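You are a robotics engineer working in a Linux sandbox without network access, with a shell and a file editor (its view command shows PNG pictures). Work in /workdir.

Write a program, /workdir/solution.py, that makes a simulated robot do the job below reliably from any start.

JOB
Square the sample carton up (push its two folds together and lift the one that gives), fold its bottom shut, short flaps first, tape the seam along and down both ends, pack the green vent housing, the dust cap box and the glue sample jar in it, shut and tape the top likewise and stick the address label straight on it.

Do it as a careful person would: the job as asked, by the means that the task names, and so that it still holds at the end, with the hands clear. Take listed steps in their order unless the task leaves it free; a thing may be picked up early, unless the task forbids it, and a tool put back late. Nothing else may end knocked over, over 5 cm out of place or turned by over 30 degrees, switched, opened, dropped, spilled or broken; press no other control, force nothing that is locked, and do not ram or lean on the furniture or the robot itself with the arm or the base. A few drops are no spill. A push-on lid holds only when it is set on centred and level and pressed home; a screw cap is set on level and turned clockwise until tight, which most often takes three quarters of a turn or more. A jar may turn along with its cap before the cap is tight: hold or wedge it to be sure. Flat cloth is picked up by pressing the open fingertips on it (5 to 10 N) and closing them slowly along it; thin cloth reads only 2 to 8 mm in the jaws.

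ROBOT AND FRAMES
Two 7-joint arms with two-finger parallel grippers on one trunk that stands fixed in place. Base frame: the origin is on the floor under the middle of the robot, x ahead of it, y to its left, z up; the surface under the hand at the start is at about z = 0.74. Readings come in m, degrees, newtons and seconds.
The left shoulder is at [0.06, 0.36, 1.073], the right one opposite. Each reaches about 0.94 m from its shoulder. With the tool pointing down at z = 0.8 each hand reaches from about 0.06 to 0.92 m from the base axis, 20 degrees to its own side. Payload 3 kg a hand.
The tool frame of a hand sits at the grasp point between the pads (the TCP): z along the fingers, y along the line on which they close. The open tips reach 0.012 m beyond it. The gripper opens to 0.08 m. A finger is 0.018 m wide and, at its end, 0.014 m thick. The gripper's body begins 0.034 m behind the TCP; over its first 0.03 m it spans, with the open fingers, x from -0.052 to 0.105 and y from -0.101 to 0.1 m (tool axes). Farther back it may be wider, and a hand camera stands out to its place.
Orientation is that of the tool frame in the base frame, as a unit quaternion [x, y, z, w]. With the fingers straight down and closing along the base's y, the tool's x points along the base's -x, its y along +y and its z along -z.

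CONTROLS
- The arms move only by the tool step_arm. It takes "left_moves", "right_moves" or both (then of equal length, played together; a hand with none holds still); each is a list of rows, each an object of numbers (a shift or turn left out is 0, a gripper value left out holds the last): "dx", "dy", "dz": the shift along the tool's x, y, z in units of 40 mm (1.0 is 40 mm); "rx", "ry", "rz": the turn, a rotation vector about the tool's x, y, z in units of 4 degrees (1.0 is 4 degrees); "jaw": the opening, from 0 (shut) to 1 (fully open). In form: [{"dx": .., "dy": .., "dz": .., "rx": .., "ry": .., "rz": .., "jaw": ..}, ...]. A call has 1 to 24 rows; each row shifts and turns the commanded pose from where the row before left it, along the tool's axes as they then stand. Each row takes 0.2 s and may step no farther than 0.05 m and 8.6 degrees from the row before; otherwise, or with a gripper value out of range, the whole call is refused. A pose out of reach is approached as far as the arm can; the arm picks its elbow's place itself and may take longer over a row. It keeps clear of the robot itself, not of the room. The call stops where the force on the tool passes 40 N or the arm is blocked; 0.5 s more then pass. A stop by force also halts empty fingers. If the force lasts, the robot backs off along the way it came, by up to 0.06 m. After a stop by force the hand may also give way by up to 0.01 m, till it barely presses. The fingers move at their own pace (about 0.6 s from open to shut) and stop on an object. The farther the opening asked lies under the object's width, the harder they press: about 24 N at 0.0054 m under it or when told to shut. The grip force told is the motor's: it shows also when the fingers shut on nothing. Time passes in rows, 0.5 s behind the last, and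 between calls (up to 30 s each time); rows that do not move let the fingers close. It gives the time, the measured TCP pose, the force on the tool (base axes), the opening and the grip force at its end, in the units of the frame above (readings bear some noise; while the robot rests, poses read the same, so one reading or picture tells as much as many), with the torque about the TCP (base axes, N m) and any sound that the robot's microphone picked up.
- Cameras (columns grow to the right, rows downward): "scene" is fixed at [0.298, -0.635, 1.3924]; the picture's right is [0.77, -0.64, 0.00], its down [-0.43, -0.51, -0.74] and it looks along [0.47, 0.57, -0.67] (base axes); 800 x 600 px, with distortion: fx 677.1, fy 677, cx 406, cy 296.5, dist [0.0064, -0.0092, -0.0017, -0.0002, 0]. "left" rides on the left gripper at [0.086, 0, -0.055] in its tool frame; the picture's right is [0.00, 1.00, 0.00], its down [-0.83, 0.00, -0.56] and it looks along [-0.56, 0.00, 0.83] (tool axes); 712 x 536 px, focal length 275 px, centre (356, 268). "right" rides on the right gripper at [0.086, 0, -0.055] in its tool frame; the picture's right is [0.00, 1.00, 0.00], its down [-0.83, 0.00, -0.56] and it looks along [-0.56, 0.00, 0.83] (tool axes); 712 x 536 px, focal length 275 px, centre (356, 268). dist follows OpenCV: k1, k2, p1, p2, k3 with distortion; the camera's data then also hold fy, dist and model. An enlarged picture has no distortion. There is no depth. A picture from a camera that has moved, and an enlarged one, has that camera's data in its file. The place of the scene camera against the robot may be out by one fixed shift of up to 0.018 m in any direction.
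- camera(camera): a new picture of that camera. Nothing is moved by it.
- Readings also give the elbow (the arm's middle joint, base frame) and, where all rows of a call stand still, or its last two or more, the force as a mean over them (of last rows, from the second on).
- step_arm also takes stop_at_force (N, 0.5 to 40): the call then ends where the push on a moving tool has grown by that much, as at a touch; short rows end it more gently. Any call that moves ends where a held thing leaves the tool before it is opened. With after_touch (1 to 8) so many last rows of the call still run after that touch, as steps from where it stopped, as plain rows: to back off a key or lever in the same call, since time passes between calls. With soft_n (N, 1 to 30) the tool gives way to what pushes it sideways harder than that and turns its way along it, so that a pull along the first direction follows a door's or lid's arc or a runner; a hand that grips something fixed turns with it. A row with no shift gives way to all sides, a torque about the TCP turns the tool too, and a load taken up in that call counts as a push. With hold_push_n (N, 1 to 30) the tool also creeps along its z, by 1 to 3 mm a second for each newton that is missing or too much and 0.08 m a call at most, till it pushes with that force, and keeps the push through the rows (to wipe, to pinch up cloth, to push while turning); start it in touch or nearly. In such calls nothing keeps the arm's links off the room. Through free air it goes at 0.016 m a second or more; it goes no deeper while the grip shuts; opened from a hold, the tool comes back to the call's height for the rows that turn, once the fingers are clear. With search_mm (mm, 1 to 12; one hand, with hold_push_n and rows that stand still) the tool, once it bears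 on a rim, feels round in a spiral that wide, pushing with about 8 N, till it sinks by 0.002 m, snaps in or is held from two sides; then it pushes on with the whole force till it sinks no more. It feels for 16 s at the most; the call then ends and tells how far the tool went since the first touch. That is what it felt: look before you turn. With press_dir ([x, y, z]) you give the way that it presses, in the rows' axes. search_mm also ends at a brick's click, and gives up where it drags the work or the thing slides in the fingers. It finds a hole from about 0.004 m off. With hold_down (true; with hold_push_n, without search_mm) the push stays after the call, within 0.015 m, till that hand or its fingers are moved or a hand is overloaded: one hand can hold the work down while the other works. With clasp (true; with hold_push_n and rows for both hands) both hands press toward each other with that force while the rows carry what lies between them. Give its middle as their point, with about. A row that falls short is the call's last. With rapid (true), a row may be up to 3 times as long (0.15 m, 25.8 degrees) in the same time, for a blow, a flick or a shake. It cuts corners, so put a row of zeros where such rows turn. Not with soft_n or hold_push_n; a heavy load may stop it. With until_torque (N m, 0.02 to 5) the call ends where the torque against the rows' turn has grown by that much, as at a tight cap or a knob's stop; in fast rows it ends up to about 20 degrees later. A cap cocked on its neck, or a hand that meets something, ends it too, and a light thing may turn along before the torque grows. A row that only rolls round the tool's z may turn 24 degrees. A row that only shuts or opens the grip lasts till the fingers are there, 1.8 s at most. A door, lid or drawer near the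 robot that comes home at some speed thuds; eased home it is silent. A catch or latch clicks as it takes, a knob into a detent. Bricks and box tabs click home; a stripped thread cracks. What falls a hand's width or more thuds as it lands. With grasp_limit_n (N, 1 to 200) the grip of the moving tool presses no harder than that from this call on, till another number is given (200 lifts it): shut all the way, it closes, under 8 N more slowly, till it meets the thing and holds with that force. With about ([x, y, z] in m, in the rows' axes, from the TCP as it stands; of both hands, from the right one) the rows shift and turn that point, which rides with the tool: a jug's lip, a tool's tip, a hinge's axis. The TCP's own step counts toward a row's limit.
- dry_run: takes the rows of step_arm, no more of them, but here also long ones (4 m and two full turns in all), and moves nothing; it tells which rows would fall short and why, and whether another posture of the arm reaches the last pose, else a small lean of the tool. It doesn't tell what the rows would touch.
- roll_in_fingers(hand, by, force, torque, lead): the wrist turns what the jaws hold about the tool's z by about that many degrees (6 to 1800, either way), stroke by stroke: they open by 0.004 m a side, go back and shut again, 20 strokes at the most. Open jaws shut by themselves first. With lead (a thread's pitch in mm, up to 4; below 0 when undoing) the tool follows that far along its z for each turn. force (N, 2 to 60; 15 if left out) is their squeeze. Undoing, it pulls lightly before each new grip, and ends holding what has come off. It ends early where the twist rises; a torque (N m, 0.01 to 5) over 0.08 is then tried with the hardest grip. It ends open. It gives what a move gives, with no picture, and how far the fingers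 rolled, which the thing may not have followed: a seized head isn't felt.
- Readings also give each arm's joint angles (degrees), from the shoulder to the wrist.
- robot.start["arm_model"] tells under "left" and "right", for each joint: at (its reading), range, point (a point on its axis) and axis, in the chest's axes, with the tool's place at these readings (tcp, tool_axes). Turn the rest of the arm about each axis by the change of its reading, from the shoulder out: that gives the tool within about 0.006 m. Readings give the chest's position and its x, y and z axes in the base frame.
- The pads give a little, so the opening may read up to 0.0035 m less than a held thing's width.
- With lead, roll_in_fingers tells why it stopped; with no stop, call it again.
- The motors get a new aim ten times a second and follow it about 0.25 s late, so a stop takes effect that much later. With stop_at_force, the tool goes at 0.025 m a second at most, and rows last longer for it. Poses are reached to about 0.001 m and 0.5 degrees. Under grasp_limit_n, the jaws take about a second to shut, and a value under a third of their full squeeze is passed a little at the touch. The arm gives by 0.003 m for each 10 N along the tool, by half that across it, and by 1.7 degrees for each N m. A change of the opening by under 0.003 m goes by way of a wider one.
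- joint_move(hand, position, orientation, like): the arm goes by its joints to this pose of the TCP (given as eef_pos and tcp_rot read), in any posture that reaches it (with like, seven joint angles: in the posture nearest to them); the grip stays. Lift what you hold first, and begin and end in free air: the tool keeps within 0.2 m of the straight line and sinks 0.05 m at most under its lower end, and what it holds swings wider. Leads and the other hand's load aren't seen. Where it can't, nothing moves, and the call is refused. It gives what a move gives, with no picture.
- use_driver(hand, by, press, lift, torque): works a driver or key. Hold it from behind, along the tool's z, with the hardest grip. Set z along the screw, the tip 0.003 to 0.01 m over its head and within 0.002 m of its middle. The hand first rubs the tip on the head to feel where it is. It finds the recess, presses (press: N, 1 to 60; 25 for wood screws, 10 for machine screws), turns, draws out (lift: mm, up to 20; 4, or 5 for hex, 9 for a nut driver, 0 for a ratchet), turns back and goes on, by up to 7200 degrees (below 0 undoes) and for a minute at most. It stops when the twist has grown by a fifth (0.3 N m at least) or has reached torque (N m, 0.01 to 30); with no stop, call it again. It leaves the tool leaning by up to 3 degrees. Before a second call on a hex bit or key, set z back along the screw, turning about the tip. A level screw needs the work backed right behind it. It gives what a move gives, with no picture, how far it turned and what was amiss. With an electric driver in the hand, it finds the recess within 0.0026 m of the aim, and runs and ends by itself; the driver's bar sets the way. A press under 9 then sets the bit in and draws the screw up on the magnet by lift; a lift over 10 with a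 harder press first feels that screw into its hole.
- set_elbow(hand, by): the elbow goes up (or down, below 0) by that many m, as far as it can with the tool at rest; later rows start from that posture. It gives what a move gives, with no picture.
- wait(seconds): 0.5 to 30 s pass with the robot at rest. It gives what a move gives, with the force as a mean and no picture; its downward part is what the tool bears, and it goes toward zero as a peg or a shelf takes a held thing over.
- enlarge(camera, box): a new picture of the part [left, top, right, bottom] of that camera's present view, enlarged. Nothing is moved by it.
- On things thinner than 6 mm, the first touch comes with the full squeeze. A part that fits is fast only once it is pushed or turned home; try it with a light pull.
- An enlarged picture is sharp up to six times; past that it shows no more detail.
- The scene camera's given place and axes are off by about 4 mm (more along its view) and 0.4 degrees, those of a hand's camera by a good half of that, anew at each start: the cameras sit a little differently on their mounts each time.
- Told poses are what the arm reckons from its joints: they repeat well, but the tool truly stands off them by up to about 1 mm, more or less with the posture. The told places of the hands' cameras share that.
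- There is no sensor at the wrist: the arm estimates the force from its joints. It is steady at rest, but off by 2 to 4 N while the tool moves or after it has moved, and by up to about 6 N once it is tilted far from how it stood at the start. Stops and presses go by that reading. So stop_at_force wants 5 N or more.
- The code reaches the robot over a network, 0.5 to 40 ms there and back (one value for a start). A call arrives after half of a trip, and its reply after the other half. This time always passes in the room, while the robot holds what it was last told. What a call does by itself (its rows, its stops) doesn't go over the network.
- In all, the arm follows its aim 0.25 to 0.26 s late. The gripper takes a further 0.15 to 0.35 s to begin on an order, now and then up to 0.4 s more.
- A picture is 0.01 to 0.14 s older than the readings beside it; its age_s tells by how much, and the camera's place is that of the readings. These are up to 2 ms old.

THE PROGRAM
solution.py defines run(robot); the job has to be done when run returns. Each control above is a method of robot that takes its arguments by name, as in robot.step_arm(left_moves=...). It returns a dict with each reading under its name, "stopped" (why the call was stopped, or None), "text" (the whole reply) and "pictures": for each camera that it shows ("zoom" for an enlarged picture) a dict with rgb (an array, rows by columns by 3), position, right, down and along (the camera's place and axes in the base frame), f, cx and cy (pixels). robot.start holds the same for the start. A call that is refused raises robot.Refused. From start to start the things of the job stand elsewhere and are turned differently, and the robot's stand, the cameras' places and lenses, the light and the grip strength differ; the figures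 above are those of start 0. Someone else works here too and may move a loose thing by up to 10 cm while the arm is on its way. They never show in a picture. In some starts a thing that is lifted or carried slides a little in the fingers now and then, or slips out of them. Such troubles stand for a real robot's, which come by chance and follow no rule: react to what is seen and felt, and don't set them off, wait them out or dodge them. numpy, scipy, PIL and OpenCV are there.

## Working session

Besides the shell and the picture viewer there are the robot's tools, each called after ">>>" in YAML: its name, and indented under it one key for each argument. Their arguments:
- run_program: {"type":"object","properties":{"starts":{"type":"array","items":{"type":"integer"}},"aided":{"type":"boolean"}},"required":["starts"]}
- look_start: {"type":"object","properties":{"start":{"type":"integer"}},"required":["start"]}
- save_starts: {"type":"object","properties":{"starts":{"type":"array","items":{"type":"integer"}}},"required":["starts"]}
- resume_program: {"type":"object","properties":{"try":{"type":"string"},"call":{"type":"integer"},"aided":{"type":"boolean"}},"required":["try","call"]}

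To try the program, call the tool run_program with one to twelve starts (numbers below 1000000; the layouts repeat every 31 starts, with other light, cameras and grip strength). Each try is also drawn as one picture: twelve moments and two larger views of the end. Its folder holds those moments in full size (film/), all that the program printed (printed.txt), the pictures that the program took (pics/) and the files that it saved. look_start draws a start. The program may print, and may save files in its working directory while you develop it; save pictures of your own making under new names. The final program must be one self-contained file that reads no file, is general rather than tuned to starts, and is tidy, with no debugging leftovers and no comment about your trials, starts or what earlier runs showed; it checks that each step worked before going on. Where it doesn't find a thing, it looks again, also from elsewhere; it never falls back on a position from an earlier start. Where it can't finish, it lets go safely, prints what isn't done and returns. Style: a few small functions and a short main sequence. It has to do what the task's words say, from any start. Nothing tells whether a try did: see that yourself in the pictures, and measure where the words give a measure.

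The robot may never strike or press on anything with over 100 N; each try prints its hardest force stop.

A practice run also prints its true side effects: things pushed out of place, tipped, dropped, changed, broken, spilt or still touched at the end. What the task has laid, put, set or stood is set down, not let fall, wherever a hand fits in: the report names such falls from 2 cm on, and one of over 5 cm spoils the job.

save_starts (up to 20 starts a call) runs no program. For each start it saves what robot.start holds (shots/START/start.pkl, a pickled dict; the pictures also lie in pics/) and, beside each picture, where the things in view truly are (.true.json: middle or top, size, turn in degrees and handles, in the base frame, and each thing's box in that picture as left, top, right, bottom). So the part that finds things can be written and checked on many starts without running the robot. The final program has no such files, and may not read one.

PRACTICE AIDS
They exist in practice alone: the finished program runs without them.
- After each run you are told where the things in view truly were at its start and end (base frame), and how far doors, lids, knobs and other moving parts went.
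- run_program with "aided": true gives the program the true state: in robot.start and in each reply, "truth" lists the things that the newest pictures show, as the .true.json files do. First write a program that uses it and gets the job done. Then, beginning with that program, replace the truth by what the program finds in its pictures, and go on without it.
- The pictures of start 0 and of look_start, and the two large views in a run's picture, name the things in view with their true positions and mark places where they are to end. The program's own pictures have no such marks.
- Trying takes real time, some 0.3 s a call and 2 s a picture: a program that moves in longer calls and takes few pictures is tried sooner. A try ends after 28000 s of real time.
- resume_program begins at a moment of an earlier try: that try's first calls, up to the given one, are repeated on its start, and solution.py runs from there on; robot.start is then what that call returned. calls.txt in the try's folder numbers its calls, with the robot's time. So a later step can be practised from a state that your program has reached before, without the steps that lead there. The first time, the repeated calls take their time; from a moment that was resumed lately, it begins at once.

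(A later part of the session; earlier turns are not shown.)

```bash
cd /workdir && cat src/b_see.py && cat dev/aid.py dev/log.py mk rs
```

```text
# Seeing

OWN_FINGERS = [[(x, side * y, z) for x, (y, z) in product((-0.014, 0.014), ((0.035, 0.016), (0.054, 0.016), (0.035, -0.04), (0.074, -0.04)))]
               for side in (-1, 1)]
PAD_BORDER = np.vstack([lattice((0.0088, 0.0489, -0.003), (0.0088, 0.0489, 0.008), 0.001),
                        lattice((-0.007, 0.0489, -0.0044), (0.007, 0.0489, -0.0044), 0.001)])
WOOD = np.array([150, 116, 78])


def ramp(values, none, full):
    return np.clip((values - none) / (full - none), 0, 1)


def colours(rgb):
    """How much each pixel is of each colour, from 0 to 1."""
    r, g, b = np.log((rgb + 4) / float(WOOD[1])).transpose(2, 0, 1)
    white = ramp(r - b, 0.45, 0.25) * ramp(g, -0.25, 0.05) * ramp(r - g, -0.1, -0.05)
    magenta = ramp(r - g, 0.35, 0.65) * ramp(b - g, 0.03, 0.18)
    return {"green": ramp(r - g, 0.12, -0.04) * ramp(2 * g - r - b, 0.08, 0.18),
            "white": white, "magenta": magenta,
            "red": ramp(r - g, 0.6, 0.85) * ramp(abs(b - g + 0.15), 0.4, 0.28),
            "black": ramp(g, -0.45, -0.8) * ramp(r - b, 0.55, 0.35),
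            "dark": ramp(g, 0.1, -0.25) * ramp(r - b, 0.35, 0.2),
            "brown": ramp(r - b, 0.3, 0.45),
            "card": ramp(abs(b + 0.8 * r - 1.8 * g + 0.15), 0.06, 0.035) * ramp(r - b, 0.3, 0.45),
            "orange": ramp(r - g, 0.3, 0.38) * ramp(b - g, -0.1, -0.25)}


class View:
    """A picture of a hand's camera, taken with open fingers."""

    def __init__(self, picture, hand):
        self.axes = np.array([picture[axis] for axis in ("right", "down", "along")])
        self.origin = transform(hand.pose(), hand.camera)
        self.focus, self.centre = picture["f"], np.array([picture["cx"], picture["cy"]]) - 0.5
        self.rgb = cv2.GaussianBlur(np.float32(picture["rgb"] * hand.gain), (0, 0), 0.7)
        self.free = np.zeros(self.rgb.shape[:2], np.float32)
        self.free[:-60] = 1
        for finger in OWN_FINGERS:
            cv2.fillConvexPoly(self.free, cv2.convexHull(np.int32(self.pixels(transform(hand.pose(), finger)))), 0)
        self.colours = {name: share * self.free for name, share in colours(self.rgb).items()}

    def pixels(self, points):
        seen = (points - self.origin) @ self.axes.T
        return np.float32(self.focus * seen[..., :2] / np.maximum(seen[..., 2:], 0.005) + self.centre)

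    def sample(self, image, points):
        """The image's values at a two-dimensional array of points."""
        return cv2.remap(image, self.pixels(points), None, cv2.INTER_LINEAR)


def best_fit(score, spans, finest):
    """The parameters within their spans that score best, and their score; score takes one row for each candidate."""
    best, steps, reach = np.zeros(len(spans)), np.divide(spans, 6), 6
    while True:
        candidates = best + steps * np.array(list(product(range(-reach, reach + 1), repeat=len(spans))))
        scores = score(candidates)
        best = candidates[scores.argmax()]
        if steps[0] <= finest:
            return best, scores.max()
        steps, reach = steps / 2, 3


def calibrate(hand):
    """Finds the camera's true place from the pads' borders, and its colour cast from the wooden top."""
    view = hand.look()
    pads, fingers = (np.vstack([(PAD_BORDER + (0, shift, 0)) * (1, side, 1) for side in (-1, 1)]) for shift in (-0.0007, 0.0007))

    def contrast(shifts):
        light, dark = (view.sample(view.rgb.min(2), transform(hand.pose(), points - shifts[:, None])) for points in (fingers, pads))
        return np.tanh((light - dark) / 100).mean(1)

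    hand.camera = hand.camera + best_fit(contrast, (0.009, 0.009, 0.009), 0.0002)[0]
    table = view.sample(view.rgb * view.free[..., None], lattice((0.55, -0.9, TABLE), (0.95, 0.3, TABLE))[None])[0]
    hand.gain = WOOD / np.median(table[table[:, 0] > 1.4 * table[:, 2] + 1], axis=0)


def rectangle(length, width, z, x=0.0, y=0.0):
    """Points on its outline and their outward normals."""
    along = np.linspace(-0.42, 0.42, 7)
    marks = [((t, side / 2), (0, side)) for t, side in product(along, (-1, 1))]
    marks += [((side / 2, t), (side, 0)) for t, side in product(along[1:-1], (-1, 1))]
    return np.array([[(x + u * length, y + v * width, z), (*normal, 0)] for (u, v), normal in marks])


def circle(radius, z):
    return np.array([[(radius * cos(a), radius * sin(a), z), (cos(a), sin(a), 0)] for a in range(0, 360, 15)])


# For each thing: the headings to try, and its coloured parts, each with the outlines of its top and perhaps its foot
LOOKS_LIKE = {
    HOUSING: (range(0, 180, 12), [("green", rectangle(0.095, 0.044, 0.028), rectangle(0.11, 0.054, 0.002))]),
    BOX: (range(0, 360, 12), [("magenta", rectangle(0.089, 0.0098, 0.036, y=0.0196)),
                              ("white", rectangle(0.089, 0.039, 0.036, y=-0.005), rectangle(0.089, 0.049, 0.001))]),
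    JAR: ([0], [("black", circle(0.0225, 0.044), circle(0.0228, 0.034))]),
    GUN: (range(-90, 91, 6), [("red", circle(0.036, 0.054)),
                              ("red", rectangle(0.128, 0.022, 0.044, -0.125, -0.0265), rectangle(0.128, 0.022, 0.014, -0.125, -0.0265))]),
    LABEL: (range(-72, 73, 12), [("white", rectangle(0.114, 0.076, FEEDER_HEIGHT))]),
    FLAT: (range(-60, 61, 4), [("card", rectangle(0.26, 0.4, 0.009, y=-0.08))])}


def placed(points, candidates):
    """The points of a thing for each candidate (x, y, heading) of its place."""
    x, y, angle = candidates.T[:, :, None]
    u, v, z = points.T
    return np.stack([x + u * cos(angle) - v * sin(angle), y + u * sin(angle) + v * cos(angle), z + 0 * x], axis=2)


def locate(view, name, level=TABLE):
    """How well (0 to 1) the thing's outlines fit where they fit best, and its pose there."""
    headings, parts = LOOKS_LIKE[name]

    def fit(candidates, band):
        def stands_out(colour, outline):
            inner, outer = (view.sample(view.colours[colour], placed(outline[:, 0] + way * outline[:, 1] + (0, 0, level), candidates))
                            for way in (-band, band))
            return inner * (1 - outer)

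        return np.mean([np.max([stands_out(colour, outline) for outline in outlines], 0).mean(1) for colour, *outlines in parts], 0)

    colour, outline = parts[0][:2]
    spots = lattice((0.5, -0.92, level + outline[0, 0, 2]), (0.98, 0.52, level + outline[0, 0, 2]), 0.016 if name == FLAT else 0.008)
    spots = spots[view.sample(cv2.dilate(view.colours[colour], np.ones((131 if name == BOX else 7,) * 2)), spots[None])[0] > 0.5]
    if not len(spots):
        return 0, None
    candidates = [spots * (1, 1, 0) + (0, 0, angle) for angle in headings]
    scores = np.hstack([fit(some, 0.014 if name == FLAT else 0.006) for some in candidates])
    start = np.vstack(candidates)[scores.argmax()]
    shift, _ = best_fit(lambda shifts: fit(start + shifts, 0.001) + fit(start + shifts, 0.003), (0.012, 0.012, 12), 0.0003)
    x, y, angle = start + shift
    return fit(np.array([(x, y, angle)]), 0.003)[0], at(x, y, level) @ rz(angle)



# ---- truth stand-ins for the vision
class View:
    def __init__(s, p, hand): pass
def find(arms, bench, name, hand):
    hand.look()
    if name != FLAT and NAMES[name] not in FRESH: log("   ! not seen", name); arms.robot.camera(camera="scene")
    pose = true_pose(name)
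    if name in GOODS and name in bench:
        d = heading(pose) - heading(bench[name]); pose = pose @ rz(-d + (0 if name == JAR else wrap(d, 180)))
    bench[name] = pose
    return pose
def survey(arms, bench):
    arms.travel(lambda s: viewpoint((.72, .12 if s > 0 else -.3, TABLE), 0, .4), (), jaw=OPEN)
    arms.left.look(); arms.right.look()
    arms.travel(lambda s: viewpoint((.74, .02 if s > 0 else -.6, TABLE), -60 if s > 0 else -10, .36), ())
    arms.left.look(); arms.right.look()
    for n in NAMES: bench[n] = true_pose(n)
    neighbour(bench)
def neighbour(bench): bench[NEIGHBOUR] = at(.75, max(.33, *(bench[n][1, 3] + .13 for n in (*GOODS, LABEL))), TABLE)
def true_carton(guess):
    c = lambda n: np.array(TRUTH[n]["centre"])
    m = (c("left wall") + c("right wall")) / 2; d = c("left wall") - c("right wall")
    return at(m[0], m[1], TABLE) @ rz(heading(guess) + wrap(bearing(d) - 90 - heading(guess), 180))
def find_carton(arms, bench, rim, shut=False):
    guess = bench[CARTON]
    arms.travel(lambda s: viewpoint(transform(guess, (0, 0, rim)), -65 * s, .38, 36), (), jaw=OPEN)
    arms.left.look(); arms.right.look()
    if MOCK: return guess
    B = bench[CARTON] = true_carton(guess); log("   carton off", ints(difference(guess, B)[0] * 1000), round(difference(guess, B)[1][2], 1))
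    return B
def check_packed(arms, bench, hand): hand.move(viewpoint(transform(WORK, (0, 0, .03)), 50, .3, 5), jaw=OPEN); hand.look(); log("   in", [(n, ints(transform(np.linalg.inv(WORK), FRESH[NAMES[n]]["centre"]) * 1000), FRESH[NAMES[n]]["tilt"]) for n in GOODS if NAMES[n] in FRESH and n not in bench])
def check_short_flaps(arms, rim): arms.left.look(); arms.right.look(); log("   flaps", state())
def check_tape(arms, lid):
    arms.travel(lambda s: arms.hands[s < 0].within_reach(viewpoint(transform(lid, (0, s * .12, -.006)), -20 if s > 0 else 125, .2, 48)), (), lid[2, 3] + .094, jaw=OPEN)
    arms.left.look(); arms.right.look(); log("   taped", state())
def label_in_hand(hand, label): hand.look(); return MOCK or TRUTH[NAMES[LABEL]]["centre"][2] > .84
def check_label(arms, label):
    arms.right.travel(viewpoint(label[:3, 3], 70, .2), TABLE + .2, jaw=OPEN); arms.right.look(); t = TRUTH[NAMES[LABEL]]
    log("   label", ints(transform(np.linalg.inv(label), t["centre"]) * 1000), wrap(t["yaw"] + 90 - heading(label)), t["foot_top_z"])
MOCK = False

# ---- development log
import pickle, sys, traceback
np.set_printoptions(precision=4, suppress=True, linewidth=200)
LOG, LOOKS, TRUTH, FRESH, COUNT = [], [], {}, {}, [0]
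NAMES = {HOUSING: "green vent housing", BOX: "dust cap box", JAR: "glue sample jar", GUN: "red tape gun", LABEL: "address label", FLAT: "sample carton"}
def log(*a): LOG.append(" ".join(str(x) for x in a))
def where():
    f = sys._getframe(1); out = []
    while f:
        n = f.f_code.co_name
        if n == "_run" or n == "run": break
        if n not in ("play", "move", "both", "call", "<lambda>", "attempt", "look", "_play", "go", "_go", "_look", "<genexpr>"): out.append(n)
        f = f.f_back
    return "<".join(out[:2])
def ints(v): return ",".join(str(int(round(x))) for x in v)
class Spy:
    def __init__(s, robot): s._r = robot; s.start = robot.start; s.Refused = robot.Refused; s.take(robot.start)
    def take(s, r):
        FRESH.clear(); FRESH.update({t["name"].replace("sample carton ", ""): t for t in r.get("truth", [])}); TRUTH.update(FRESH)
    def __getattr__(s, name):
        def call(**kw):
            r = getattr(s._r, name)(**kw); COUNT[0] += 1; s.take(r)
            extra = [l[:170] for l in r["text"].split("\n") if l and not (l.startswith(("left_", "right_", "chest", "clock", "stops so far")) or "joints allow" in l)]
            if name in ("camera", "enlarge"):
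                for cam, p in r["pictures"].items():
                    if p: LOOKS.append(dict(tag=where(), call=COUNT[0], cam=cam, position=p["position"], truth=dict(FRESH)))
            elif extra: log("   !", COUNT[0], where(), *extra)
            return r
        return call
def state():
    g = lambda n: f"{FRESH[n]['now']:.0f}" if n in FRESH else "?"
    c = FRESH.get("sample carton")
    return (f"c[{ints(np.array(c['centre']) * 1000)} {c['yaw']:.0f} {c['tilt']}]" if c else "") + " w" + (g("left wall") if "left wall" in FRESH else g("right wall")) + "".join(" " + e[0] + ",".join(g(f"{w} {e} flap") for w in ("left", "right", "front", "back")) for e in ("bottom", "top"))
_play0 = Arms.play
def _play(self, paths, *a, **kw):
    try: return _play0(self, paths, *a, **kw)
    finally:
        AIMS[COUNT[0]] = [h.aim.tolist() for h in self.hands]
        log(f"#{COUNT[0]} {self.reply['clock']:.0f}s {where()}", *(f"{h.name[0].upper()}[{ints(h.pose()[:3, 3] * 1000)}] e{ints(h.lag() * 1000)} F{ints(h.read('force'))} o{h.read('opening') * 1000:.1f} q({ints(h.read('joint angles'))})" for h in paths), "|", state())
Arms.play = _play
_go0 = Roller.go
def _go(s, *st, **k):
    v = _go0(s, *st, **k); LOG[-1] = LOG[-1].split("|")[0] + f"aim {st[-1][0]*1000:.1f},{st[-1][1]*1000:.1f} felt {(s.felt() * 1000).round(1)} rot {difference(s.hand.aim, s.hand.pose())[1][2]:.2f} len {s.length*1000:.1f} g {s.hand.read('gripper_force'):.0f}"; return v
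Roller.go = _go
_settle0 = Hand.settle
def _settle(self):
    _settle0(self); AIMS[COUNT[0]] = [h.aim.tolist() for h in self.arms.hands]
Hand.settle = _settle
def true_pose(name, src=TRUTH):
    if name == FLAT and "left wall" in src and src is TRUTH and not MOCK:
        a, b = (np.array(src[n]["centre"]) for n in ("left wall", "back wall")); return at(a[0], a[1], TABLE) @ rz(bearing(a - b) - 90) @ at(0, -.04)
    t = src[NAMES[name]]; pose = at(*t["centre"][:2], TABLE) @ rz(t["yaw"] + (90 if name in (FLAT, LABEL) else 0))
    return pose @ at(.036, .008) if name == GUN else pose
FIRST, LAST, BENCH, AIM, AIMS, BASE, MOCK = 0, 99, {}, None, {}, 0, False
def resync(arms):
    for h, a in zip(arms.hands, AIM or ()): h.aim = np.array(a)
def choose(steps, arms, bench):
    resync(arms)
    bench.update({k: at(v[0], v[1], TABLE) @ rz(v[2]) for k, v in BENCH.items()})
    if FIRST > 2: bench.setdefault(CARTON, WORK)
    return steps[FIRST:LAST + 1]
def begin(name, arms, bench):
    log(f"== {name} (call {COUNT[0]})", {k: (round(float(v[0, 3]), 4), round(float(v[1, 3]), 4), round(float(heading(v)), 1)) for k, v in bench.items()})
def failed(arms): log("FAILED", [f.name for f in traceback.extract_tb(sys.exc_info()[2])][2:], sys.exc_info()[1])
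_run = run
def run(robot):
    COUNT[0] = BASE; AIMS[BASE] = AIM
    try: _run(Spy(robot))
    except Exception: log("CRASH", traceback.format_exc()[-1200:]); print("CRASH")
    open("log.txt", "w").write("\n".join(LOG) + "\n"); pickle.dump(LOOKS, open("looks.pkl", "wb")); pickle.dump(AIMS, open("aims.pkl", "wb"))
#!/bin/bash
# mk aid|see [extra dev files] ; env PRE = python appended
cd /workdir; m=$1; shift
if [ $m = aid ]; then cat src/a_base.py src/c_job.py dev/log.py dev/aid.py "$@"; else cat src/a_base.py src/b_see.py src/c_job.py dev/log.py "$@"; fi > solution.py
echo "$PRE" >> solution.py; python3 -m py_compile solution.py
#!/usr/bin/env python3
# rs run stepno|@call [last] [mode] [extra files]: builds solution.py to resume that run; prints the call number
import sys, glob, re, pickle, os, subprocess
os.chdir('/workdir'); a = sys.argv[1:] + ['99', 'aid'][len(sys.argv) - 3:]; D = sorted(glob.glob(f'runs/{a[0]}*'))[0]
names = ['find', 'clear', 'square', 'fold the b', 'tape the b', 'turn', 'pack', 'fold the t', 'tape the t', 'stick']
rows = [(int(re.search(r'call (\d+)', l)[1]), next(i for i, n in enumerate(names) if l[3:].startswith(n)), l[l.index('{'):].strip()) for l in open(D + '/log.txt') if l.startswith('==')]
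if a[1][0] == '@': call = int(a[1][1:]); _, n, bench = [r for r in rows if r[0] <= call][-1]
else: call, n, bench = [r for r in rows if r[1] == int(a[1])][0]
A = pickle.load(open(D + '/aims.pkl', 'rb')); aim = A[max(k for k in A if k <= call)]
subprocess.run(['./mk', *a[3:]], env={**os.environ, 'PRE': f"FIRST,LAST,BASE={n},{a[2]},{call};BENCH={bench};AIM={aim}\n" + os.environ.get('PRE', '')}); print(D, 'call', call)
```

```bash
cd /workdir && sed -n 1,330p src/c_job.py
```

```text
# Handling the goods

HAND_OUTLINE = np.vstack([
    lattice((-0.009, 0.04, TIP), (0.009, 0.054, TIP)), lattice((-0.009, -0.054, TIP), (0.009, -0.04, TIP)),
    lattice((-0.01, 0.064, -0.025), (0.01, 0.064, -0.025)), lattice((-0.01, -0.064, -0.025), (0.01, -0.064, -0.025)),
    lattice((-0.021, -0.102, -0.06), (0.021, 0.102, -0.034), 0.026),
    lattice((-0.052, -0.015, -0.078), (-0.052, 0.015, -0.042), 0.018),
    lattice((0.072, -0.017, -0.043), (0.107, 0.017, -0.043), 0.018), lattice((-0.04, -0.04, -0.15), (0.04, 0.04, -0.11), 0.04)])
PACK_TILT = 30
ANY_TILT = (0, -12, -24, 15, 30)
PACKED = {HOUSING: (-0.01, 0.03, 0.04, 24), BOX: (-0.009, -0.006, 0.035, 0), JAR: (-0.05, 0.006, 0.046, 0)}
OPEN_CARTON = [(WORK, (0.28, 0.25, 0.15))]
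BENCH_FRONT = 0.545


def obstacles(bench, without=()):
    boxes = [(bench[name], size) for name, size in GOODS.items() if name in bench and name not in without]
    return boxes + OPEN_CARTON * (CARTON in bench) + [
        (bench[LABEL] @ at(0.026), (0.118, 0.12, FEEDER_HEIGHT)), (bench[LABEL], (0.114, 0.076, FEEDER_HEIGHT)),
        (bench[GUN], (0.108, 0.108, 0.055)), (bench[GUN] @ at(-0.036, -0.03), (0.31, 0.045, 0.048)),
        (bench[NEIGHBOUR] @ at(y=0.2), (0.6, 0.4, 0.04))]


def grasp(name, spin, tilt):
    return rz(spin) @ at(*GRIP_POINT[name]) @ ry(tilt) @ DOWN


def margin(hand, pose, boxes):
    """The lesser of the room and the reach that the open hand has to spare at a pose."""
    spare = min(hand.reach_to_spare(pose), (150 - abs(hand.winding(pose))) / 1000, 0.02)
    return spare if spare < 0 else min(spare, clearance(transform(pose, HAND_OUTLINE), boxes))


def best_grasp(hands, bench, name, tilts):
    """The margin, the hand and the pose (relative to the good) of the best grasp."""
    boxes, options = obstacles(bench, [name]), []
    for hand, spin, tilt in product(hands, range(0, 360, 15 if name == JAR else 180), tilts):
        hold = grasp(name, spin, tilt)
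        room = margin(hand, bench[name] @ hold, boxes)
        effort = abs(tilt) / 4000 + abs(hand.winding(bench[name] @ hold)) / 50000 - 0.012 * hand.side
        options.append((min(room, 10 * room - 0.045) - effort, room, hand, hold))
    return max(options, key=lambda option: option[0])[1:]


def footprint(pose, name):
    length, width, _ = GOODS[name]
    return transform(pose, lattice((-length / 2, -width / 2, 0), (length / 2, width / 2, 0), 0.028))


def free_spot(arms, bench, name, hand, hold, border):
    """A place with room round it, left of the border if the hand reaches so far, from which the good can be packed."""
    earlier = [other for other in list(GOODS)[:list(GOODS).index(name)] if other in bench]
    boxes, boxes_later, options = obstacles(bench, [name]), obstacles(bench, [name, *earlier]) + OPEN_CARTON, []
    keep_free = [transform(bench[other] @ best_grasp([arms.left], bench, other, [PACK_TILT])[2], HAND_OUTLINE) for other in earlier]
    for x, y, spin in product(sweep(0.58, 0.82, 0.024), sweep(0.0, 0.384, 0.024), range(0, 360, 30)):
        spot = at(x, y, TABLE) @ rz(spin)
        outline = footprint(spot, name)
        room = min(clearance(outline, boxes) * 0.7, 2 * (outline[:, 0].min() - BENCH_FRONT), margin(hand, spot @ hold, boxes))
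        if room > 0:
            packing = min([max(margin(arms.left, spot @ grasp(name, way, PACK_TILT), boxes_later) for way in (0, 180))]
                          + [clearance(points, [(spot, GOODS[name])]) for points in keep_free])
            room = min(room, max(packing, 0.004), np.interp(outline[:, 1].min() - border, [-0.2, 0, 0.008], [0, 0.002, 0.016]))
        effort = np.linalg.norm(spot[:2, 3] - (0.6, 0.3)) / 100 + abs(hand.winding(spot @ hold)) / 1e5
        options.append((min(room, 10 * room - 0.04) - effort, spot))
    return max(options, key=lambda option: option[0])[1]


def slide_free(arms, bench, name):
    """Draws a hemmed-in good into the open, with the shut fingertips pressed on its top."""
    def press(spin):
        return bench[name] @ at(z=GOODS[name][2] + TIP - 0.003) @ rz(spin) @ DOWN

    def room_after(shift):
        outline = footprint(shift @ bench[name], name)
        return min(clearance(outline, boxes), 3 * (outline[:, 0].min() - BENCH_FRONT))

    boxes = obstacles(bench, [name])
    hand, spin = max(product(arms.hands, range(0, 360, 30)), key=lambda option: margin(option[0], press(option[1]), boxes))
    arms.other(hand).park()
    hand.travel(at(z=0.08) @ press(spin), jaw=OPEN)
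    if near(bench[name], find(arms, bench, name, hand), 0.012, 6):
        shift = max((at(0.05 * cos(way), 0.05 * sin(way)) for way in range(60, 301, 15)), key=room_after)
        hand.move(at(z=0.02) @ press(spin), jaw=0, hold=3)
        hand.move(press(spin), shift @ press(spin), at(z=0.01) @ shift @ press(spin), step=0.005)
        hand.move(at(z=0.07) @ hand.aim, jaw=OPEN, hold=2)
        find(arms, bench, name, hand)


def pick_up(arms, bench, name, hands, tilts):
    """Takes hold of a good, looking again just before; gives the hand and its pose relative to the good."""
    for _ in range(6):
        room, hand, hold = best_grasp(hands, bench, name, tilts)
        require(room > 0, f"no room to grasp the {name}")
        arms.other(hand).park()
        hand.travel(at(z=0.085) @ bench[name] @ hold, jaw=OPEN)
        if near(bench[name], find(arms, bench, name, hand), 0.012, 6):
            hand.move(at(z=0.05) @ bench[name] @ hold, bench[name] @ hold, step=0.015, hold=1)
            if 0.04 < hand.grip(0) < 0.056:
                return hand, hold
            hand.grip(OPEN)
    raise Failed(f"could not grasp the {name}")


def require_held(hand, name):
    require(hand.read("opening") > 0.012, f"the {name} has slipped out of the fingers")


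def set_aside(arms, bench, name, border):
    for _ in range(3):
        if best_grasp(arms.hands, bench, name, ANY_TILT)[0] < 0.004:
            slide_free(arms, bench, name)
    hand, hold = pick_up(arms, bench, name, arms.hands, ANY_TILT)
    spot = free_spot(arms, bench, name, hand, hold, border)
    hand.travel(at(z=0.015) @ spot @ hold, TABLE + GRIP_POINT[name][2] + 0.095, step=0.025)
    require_held(hand, name)
    hand.move(spot @ hold, step=0.004, stop_at_force=8)
    hand.grip(OPEN)
    hand.move(at(z=0.085) @ hand.aim)
    bench[name] = spot
    find(arms, bench, name, hand)


def clear_work_area(arms, bench):
    """Moves the goods that lie where the carton and the hands will be."""
    for _ in range(9):
        border = max(0.06, squaring_place(bench)[1, 3] + 0.27)
        in_the_way = [name for name in GOODS if footprint(bench[name], name)[:, 1].min() < border - 0.005]
        if not in_the_way:
            return
        name = max(in_the_way, key=lambda n: min(best_grasp(arms.hands, bench, n, (0, -12))[0], 0.01) + bench[n][1, 3] / 100)
        attempt(set_aside, arms, bench, name, border)
    raise Failed("the goods are still in the way")


def inside(x, y, z, lean=0):
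    """A grasp point in the open carton: the tilt lifts the camera over one wall, the lean lets the hand near an end."""
    return WORK @ at(x, y, z) @ rx(lean) @ ry(PACK_TILT) @ DOWN


def make_room(hand):
    """Lowers the shut fingers beside the housing and opens them, which slides it toward the carton's end."""
    hand.move(inside(-0.018, -0.011, 0.085), jaw=0, hold=3)
    require(not hand.move(inside(-0.018, -0.011, 0.027), step=0.005, stop_at_force=6), "there is no room beside the housing")
    for width in sweep(0.016, OPEN, 0.016):
        require(hand.grip(width) > width - 0.004, "the housing does not slide")


def pack_one(arms, bench, name):
    x, y, z, lean = PACKED[name]
    for other in [name, *GOODS, name]:
        if other in bench and best_grasp([arms.left], bench, name, [PACK_TILT])[0] < 0.004:
            set_aside(arms, bench, other, 0.08)
    hand, _ = pick_up(arms, bench, name, [arms.left], [PACK_TILT])
    hand.travel(inside(x, 0, 0.24), TABLE + 0.24, step=0.03)
    require_held(hand, name)
    hand.move(inside(x, 0, 0.12), inside(x, y, z + 0.04, lean), inside(x, y, z + 0.015, lean), step=0.02)
    hand.move(inside(x, y, z, lean), step=0.004, stop_at_force=8)
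    hand.grip(0.066)
    hand.move(inside(x, y, 0.085, lean), step=0.015)
    if name == HOUSING:
        make_room(hand)
    hand.move(inside(x, 0, 0.11), inside(x, 0, 0.24), step=0.025)
    del bench[name]
    check_packed(arms, bench, hand)


def pack(arms, bench):
    flare(arms)
    for name in GOODS:
        attempt(pack_one, arms, bench, name)
    bring_to_work(arms, bench, RIM_UPRIGHT)


# Squaring the carton up; the flat carton's pose lies under its lowest wall, with +y toward that wall's fold

def squaring_place(bench):
    """Where the flat carton and the hands at its folds keep clear of the feeder and the gun."""
    area = np.vstack([lattice((-0.13, -0.28, 0), (0.13, 0.12, 0), 0.02), lattice((-0.103, -0.32, 0), (0.103, 0.17, 0), 0.02),
                      lattice((-0.017, -0.42, 0.03), (0.017, -0.34, 0.03), 0.02)])
    boxes = obstacles(bench, GOODS)
    places = [at(x, y, TABLE) for x, y in product((0.645, 0.635, 0.625, 0.615), sweep(-0.25, -0.09, 0.005))]
    return max(places, key=lambda place: min(clearance(transform(place, area), boxes), 0.02)
               - np.linalg.norm(place[:2, 3] - (0.66, -0.22)) / 20)


def drag_into_place(arms, bench):
    hand, place = arms.right, squaring_place(bench)

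    def over(flat, z):
        return flat @ at(0, -0.11, z + TIP) @ DOWN

    for _ in range(4):
        hand.travel(viewpoint(transform(bench[FLAT], (0, -0.08, 0)), 0, 0.33), jaw=OPEN)
        flat = find(arms, bench, FLAT, hand)
        if near(flat, place, 0.01, 2.5):
            return
        hand.travel(over(flat, 0.022), TABLE + 0.15)
        hand.move(over(flat, 0.007), step=0.004, hold=1)
        hand.move(*(over(blend(flat, place, part), 0.007) for part in sweep(0, 1, 0.06)), step=0.01, hold=1)
        bench[FLAT] = place
    raise Failed("the flat carton does not slide into place")


def at_fold(side, flat, angle, push, lift=0.0):
    """The fingertips' edges on the folds' creases when the end walls stand at an angle.

    The left hand is the stop; push is how far the right hand aims into its fold.
    """
    if side > 0:
        tilt = np.interp(angle, [20, 65], [10, 34])
        z = 0.018 * sin(tilt) + np.interp(angle, [4, 10, 30], [-0.0005, 0.0012, 0.003])
        return flat @ at(0, HALF_LENGTH + 0.003 * sin(angle), z + lift) @ abreast(1, tilt)
    y, z = push - HALF_LENGTH - 2 * HALF_WIDTH * cos(angle), 0.003 + 2 * HALF_WIDTH * sin(angle)
    return flat @ at(0, y, z + lift) @ abreast(-1, np.interp(angle, [10, 60], [20, 0]))


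def break_open(arms, flat):
    """Pushes the two folds together and lifts the one that gives."""
    def arc(first, last, push=0.018):
        return [(flat, a, np.interp(a, [8, 25, 50, 90], [push, 0.011, 0.007, 0.005]))
                for a in sweep(first, last, 2 if last < 30 else 4)]

    arms.travel(at_fold, (flat, 2, -0.022, 0.02), TABLE + 0.15, jaw=0.05)
    for push in (0.018, 0.022, 0.026):
        arms.both(at_fold, (flat, 2, -0.022), (flat, 2, 0.008), (flat, 4, push), step=0.004, hold=2)
        arms.both(at_fold, *arc(6, 28, push), hold=1)
        if arms.left.lag()[1] - arms.right.lag()[1] < 0.015:
            arms.both(at_fold, *arc(32, 84), hold=10)
            arms.both(at_fold, *arc(80, 32))
            arms.right.move(at_fold(-1, flat, 24, -0.02), at_fold(-1, flat, 24, -0.02, 0.1), step=0.015)
            return
        arms.both(at_fold, *arc(28, 2, 0.004))
    raise Failed("the folds do not give")


def overbend(arms, flat):
    """Takes the end walls well past upright, so that they spring back to about square."""
    def corner(angle, inset, rise):
        return flat @ at(0, inset - HALF_LENGTH - 2 * HALF_WIDTH * cos(angle), rise + 2 * HALF_WIDTH * sin(angle))

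    def hook(side, angle, push):
        if side > 0:
            return at_fold(side, flat, angle, push)
        tilt = np.interp(angle, [60, 86], [14, 8])
        return corner(angle, push + 0.001 - 0.003 * sin(angle), -0.004) @ rx(tilt) @ DOWN @ at(0, OPEN / 2, -TIP)

    def on_top(angle, rise):
        return corner(angle, 0.078, rise) @ rx(4) @ DOWN @ at(0, -OPEN / 2, -TIP)

    arms.right.travel(hook(-1, 18, -0.014), TABLE + 0.17, jaw=OPEN)
    arms.both(hook, *((a, np.interp(a, [18, 30, 90], [0, 0.006, 0.004])) for a in sweep(18, 86, 4)))
    arms.right.move(on_top(86, 0.001), step=0.003, hold=2)
    require(arms.right.lag()[2] > 0.002, "the walls have not come up")
    arms.left.move(at(0, 0.02, 0.04) @ arms.left.aim, flat @ at(0, 0.16, 0.15) @ abreast(1, 20), flat @ at(0, 0.32, 0.2) @ abreast(1, 20))
    arms.right.move(*(on_top(a, 0.001) for a in sweep(88, 128, 3)))
    arms.wait(8)
    arms.right.move(*(on_top(a, np.interp(a, [68, 100], [0.014, 0.004])) for a in sweep(124, 68, 4)))


def upend(arms, flat):
    """Clasps the lying tube by its end walls, which squares it, and stands it up with its bottom flaps on top."""
    tube = flat @ at(0, -0.019)

    def clasp(side, z, half, roll=-45):
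        return tube @ at(z=z) @ ry(roll) @ at(0, side * half) @ abreast(side, 48)

    arms.travel(clasp, (0.17, 0.19), TABLE + 0.22, jaw=0.04)
    arms.both(clasp, (0.081, 0.155), step=0.02)
    arms.both(clasp, (0.081, 0.118), step=0.005, hold=1)
    require(arms.left.lag()[1] - arms.right.lag()[1] > 0.005, "the carton is not between the hands")
    arms.both(clasp, *((0.166, 0.118, roll) for roll in sweep(-45, 45)), step=0.02)
    arms.both(clasp, (0.132, 0.118, 45), (0.132, 0.15, 45), step=0.008)
    arms.both(clasp, (0.22, 0.18, 30))
    return tube


def square_up(arms, bench):
    arms.left.park()
    drag_into_place(arms, bench)
    against_stop = bench[FLAT] @ at(0, 0.007)
    break_open(arms, against_stop)
    overbend(arms, against_stop)
    bench[CARTON] = upend(arms, against_stop)
    bring_to_work(arms, bench, RIM_INVERTED)


# Folding; the standing carton's +y runs along the seam toward the left hand, and rim is its short creases' height


def bring_to_work(arms, bench, rim):
    """Carries the open carton to the work place by its two short flaps."""
    def pinch(side, carton, rise):
        return carton @ at(0, side * (HALF_LENGTH + 0.0015), rim + rise) @ rx(-side * 8) @ at(z=0.062) @ DOWN @ rz(90 + 90 * side)

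    for _ in range(3):
        start = find_carton(arms, bench, rim)
        arms.travel(pinch, (start, 0.05), jaw=0.06)
        arms.both(pinch, (start, 0), step=0.02)
        arms.both(pinch, (start, 0), jaw=0)
        held = all(hand.read("opening") > 0.001 for hand in arms.hands)
        if held:
            arms.both(pinch, *((blend(start, WORK, part), 0.005) for part in sweep(0, 1, 0.06)), (WORK, 0), hold=2)
            held = all(hand.read("opening") > 0.001 for hand in arms.hands)
        bench[CARTON] = WORK if held else start
        arms.play({hand: [hand.aim] for hand in arms.hands}, jaw=0.04)
        arms.play({hand: [at(z=0.05) @ hand.aim] for hand in arms.hands})
        if held:
            return
    raise Failed("could not carry the carton by its flaps")


def on_flap(side, crease, half, angle, radius, tilt, pad=False):
    """The inner fingertip on a flap that is bent inward by an angle, the hand leaning outward."""
    y = half - radius * sin(angle) + 0.003 * cos(angle) * (not pad)
    z = radius * cos(angle) + 0.003 * sin(angle) * (not pad)
    finger = OPEN / 2 + np.interp(angle + tilt, [80, 110], [0.014, 0]) * (not pad)
    return crease @ at(0, side * y, z) @ rx(-side * tilt) @ DOWN @ at(0, side * finger, -TIP)


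def fold_short_flaps(arms, carton, rim):
    """Bends them far into the carton and holds them there, so that they spring back to level."""
    def outside(side, y, z):
        return carton @ at(0, side * y, rim + z) @ DOWN @ rz(90 + 90 * side)

    def push(side, angle):
        radius, tilt = np.interp(angle, [0, 70, 100], [0.045, 0.038, 0.028]), np.interp(angle, [10, 80, 120], [0, 10, 5])
        return on_flap(side, carton @ at(z=rim), HALF_LENGTH, angle, radius, tilt) @ rz(90 + 90 * side)

    arms.travel(outside, (0.148, 0.112), TABLE + rim + 0.112, jaw=0, hold=2)
    arms.both(outside, (0.148, 0.072), (0.178, 0.057))
```

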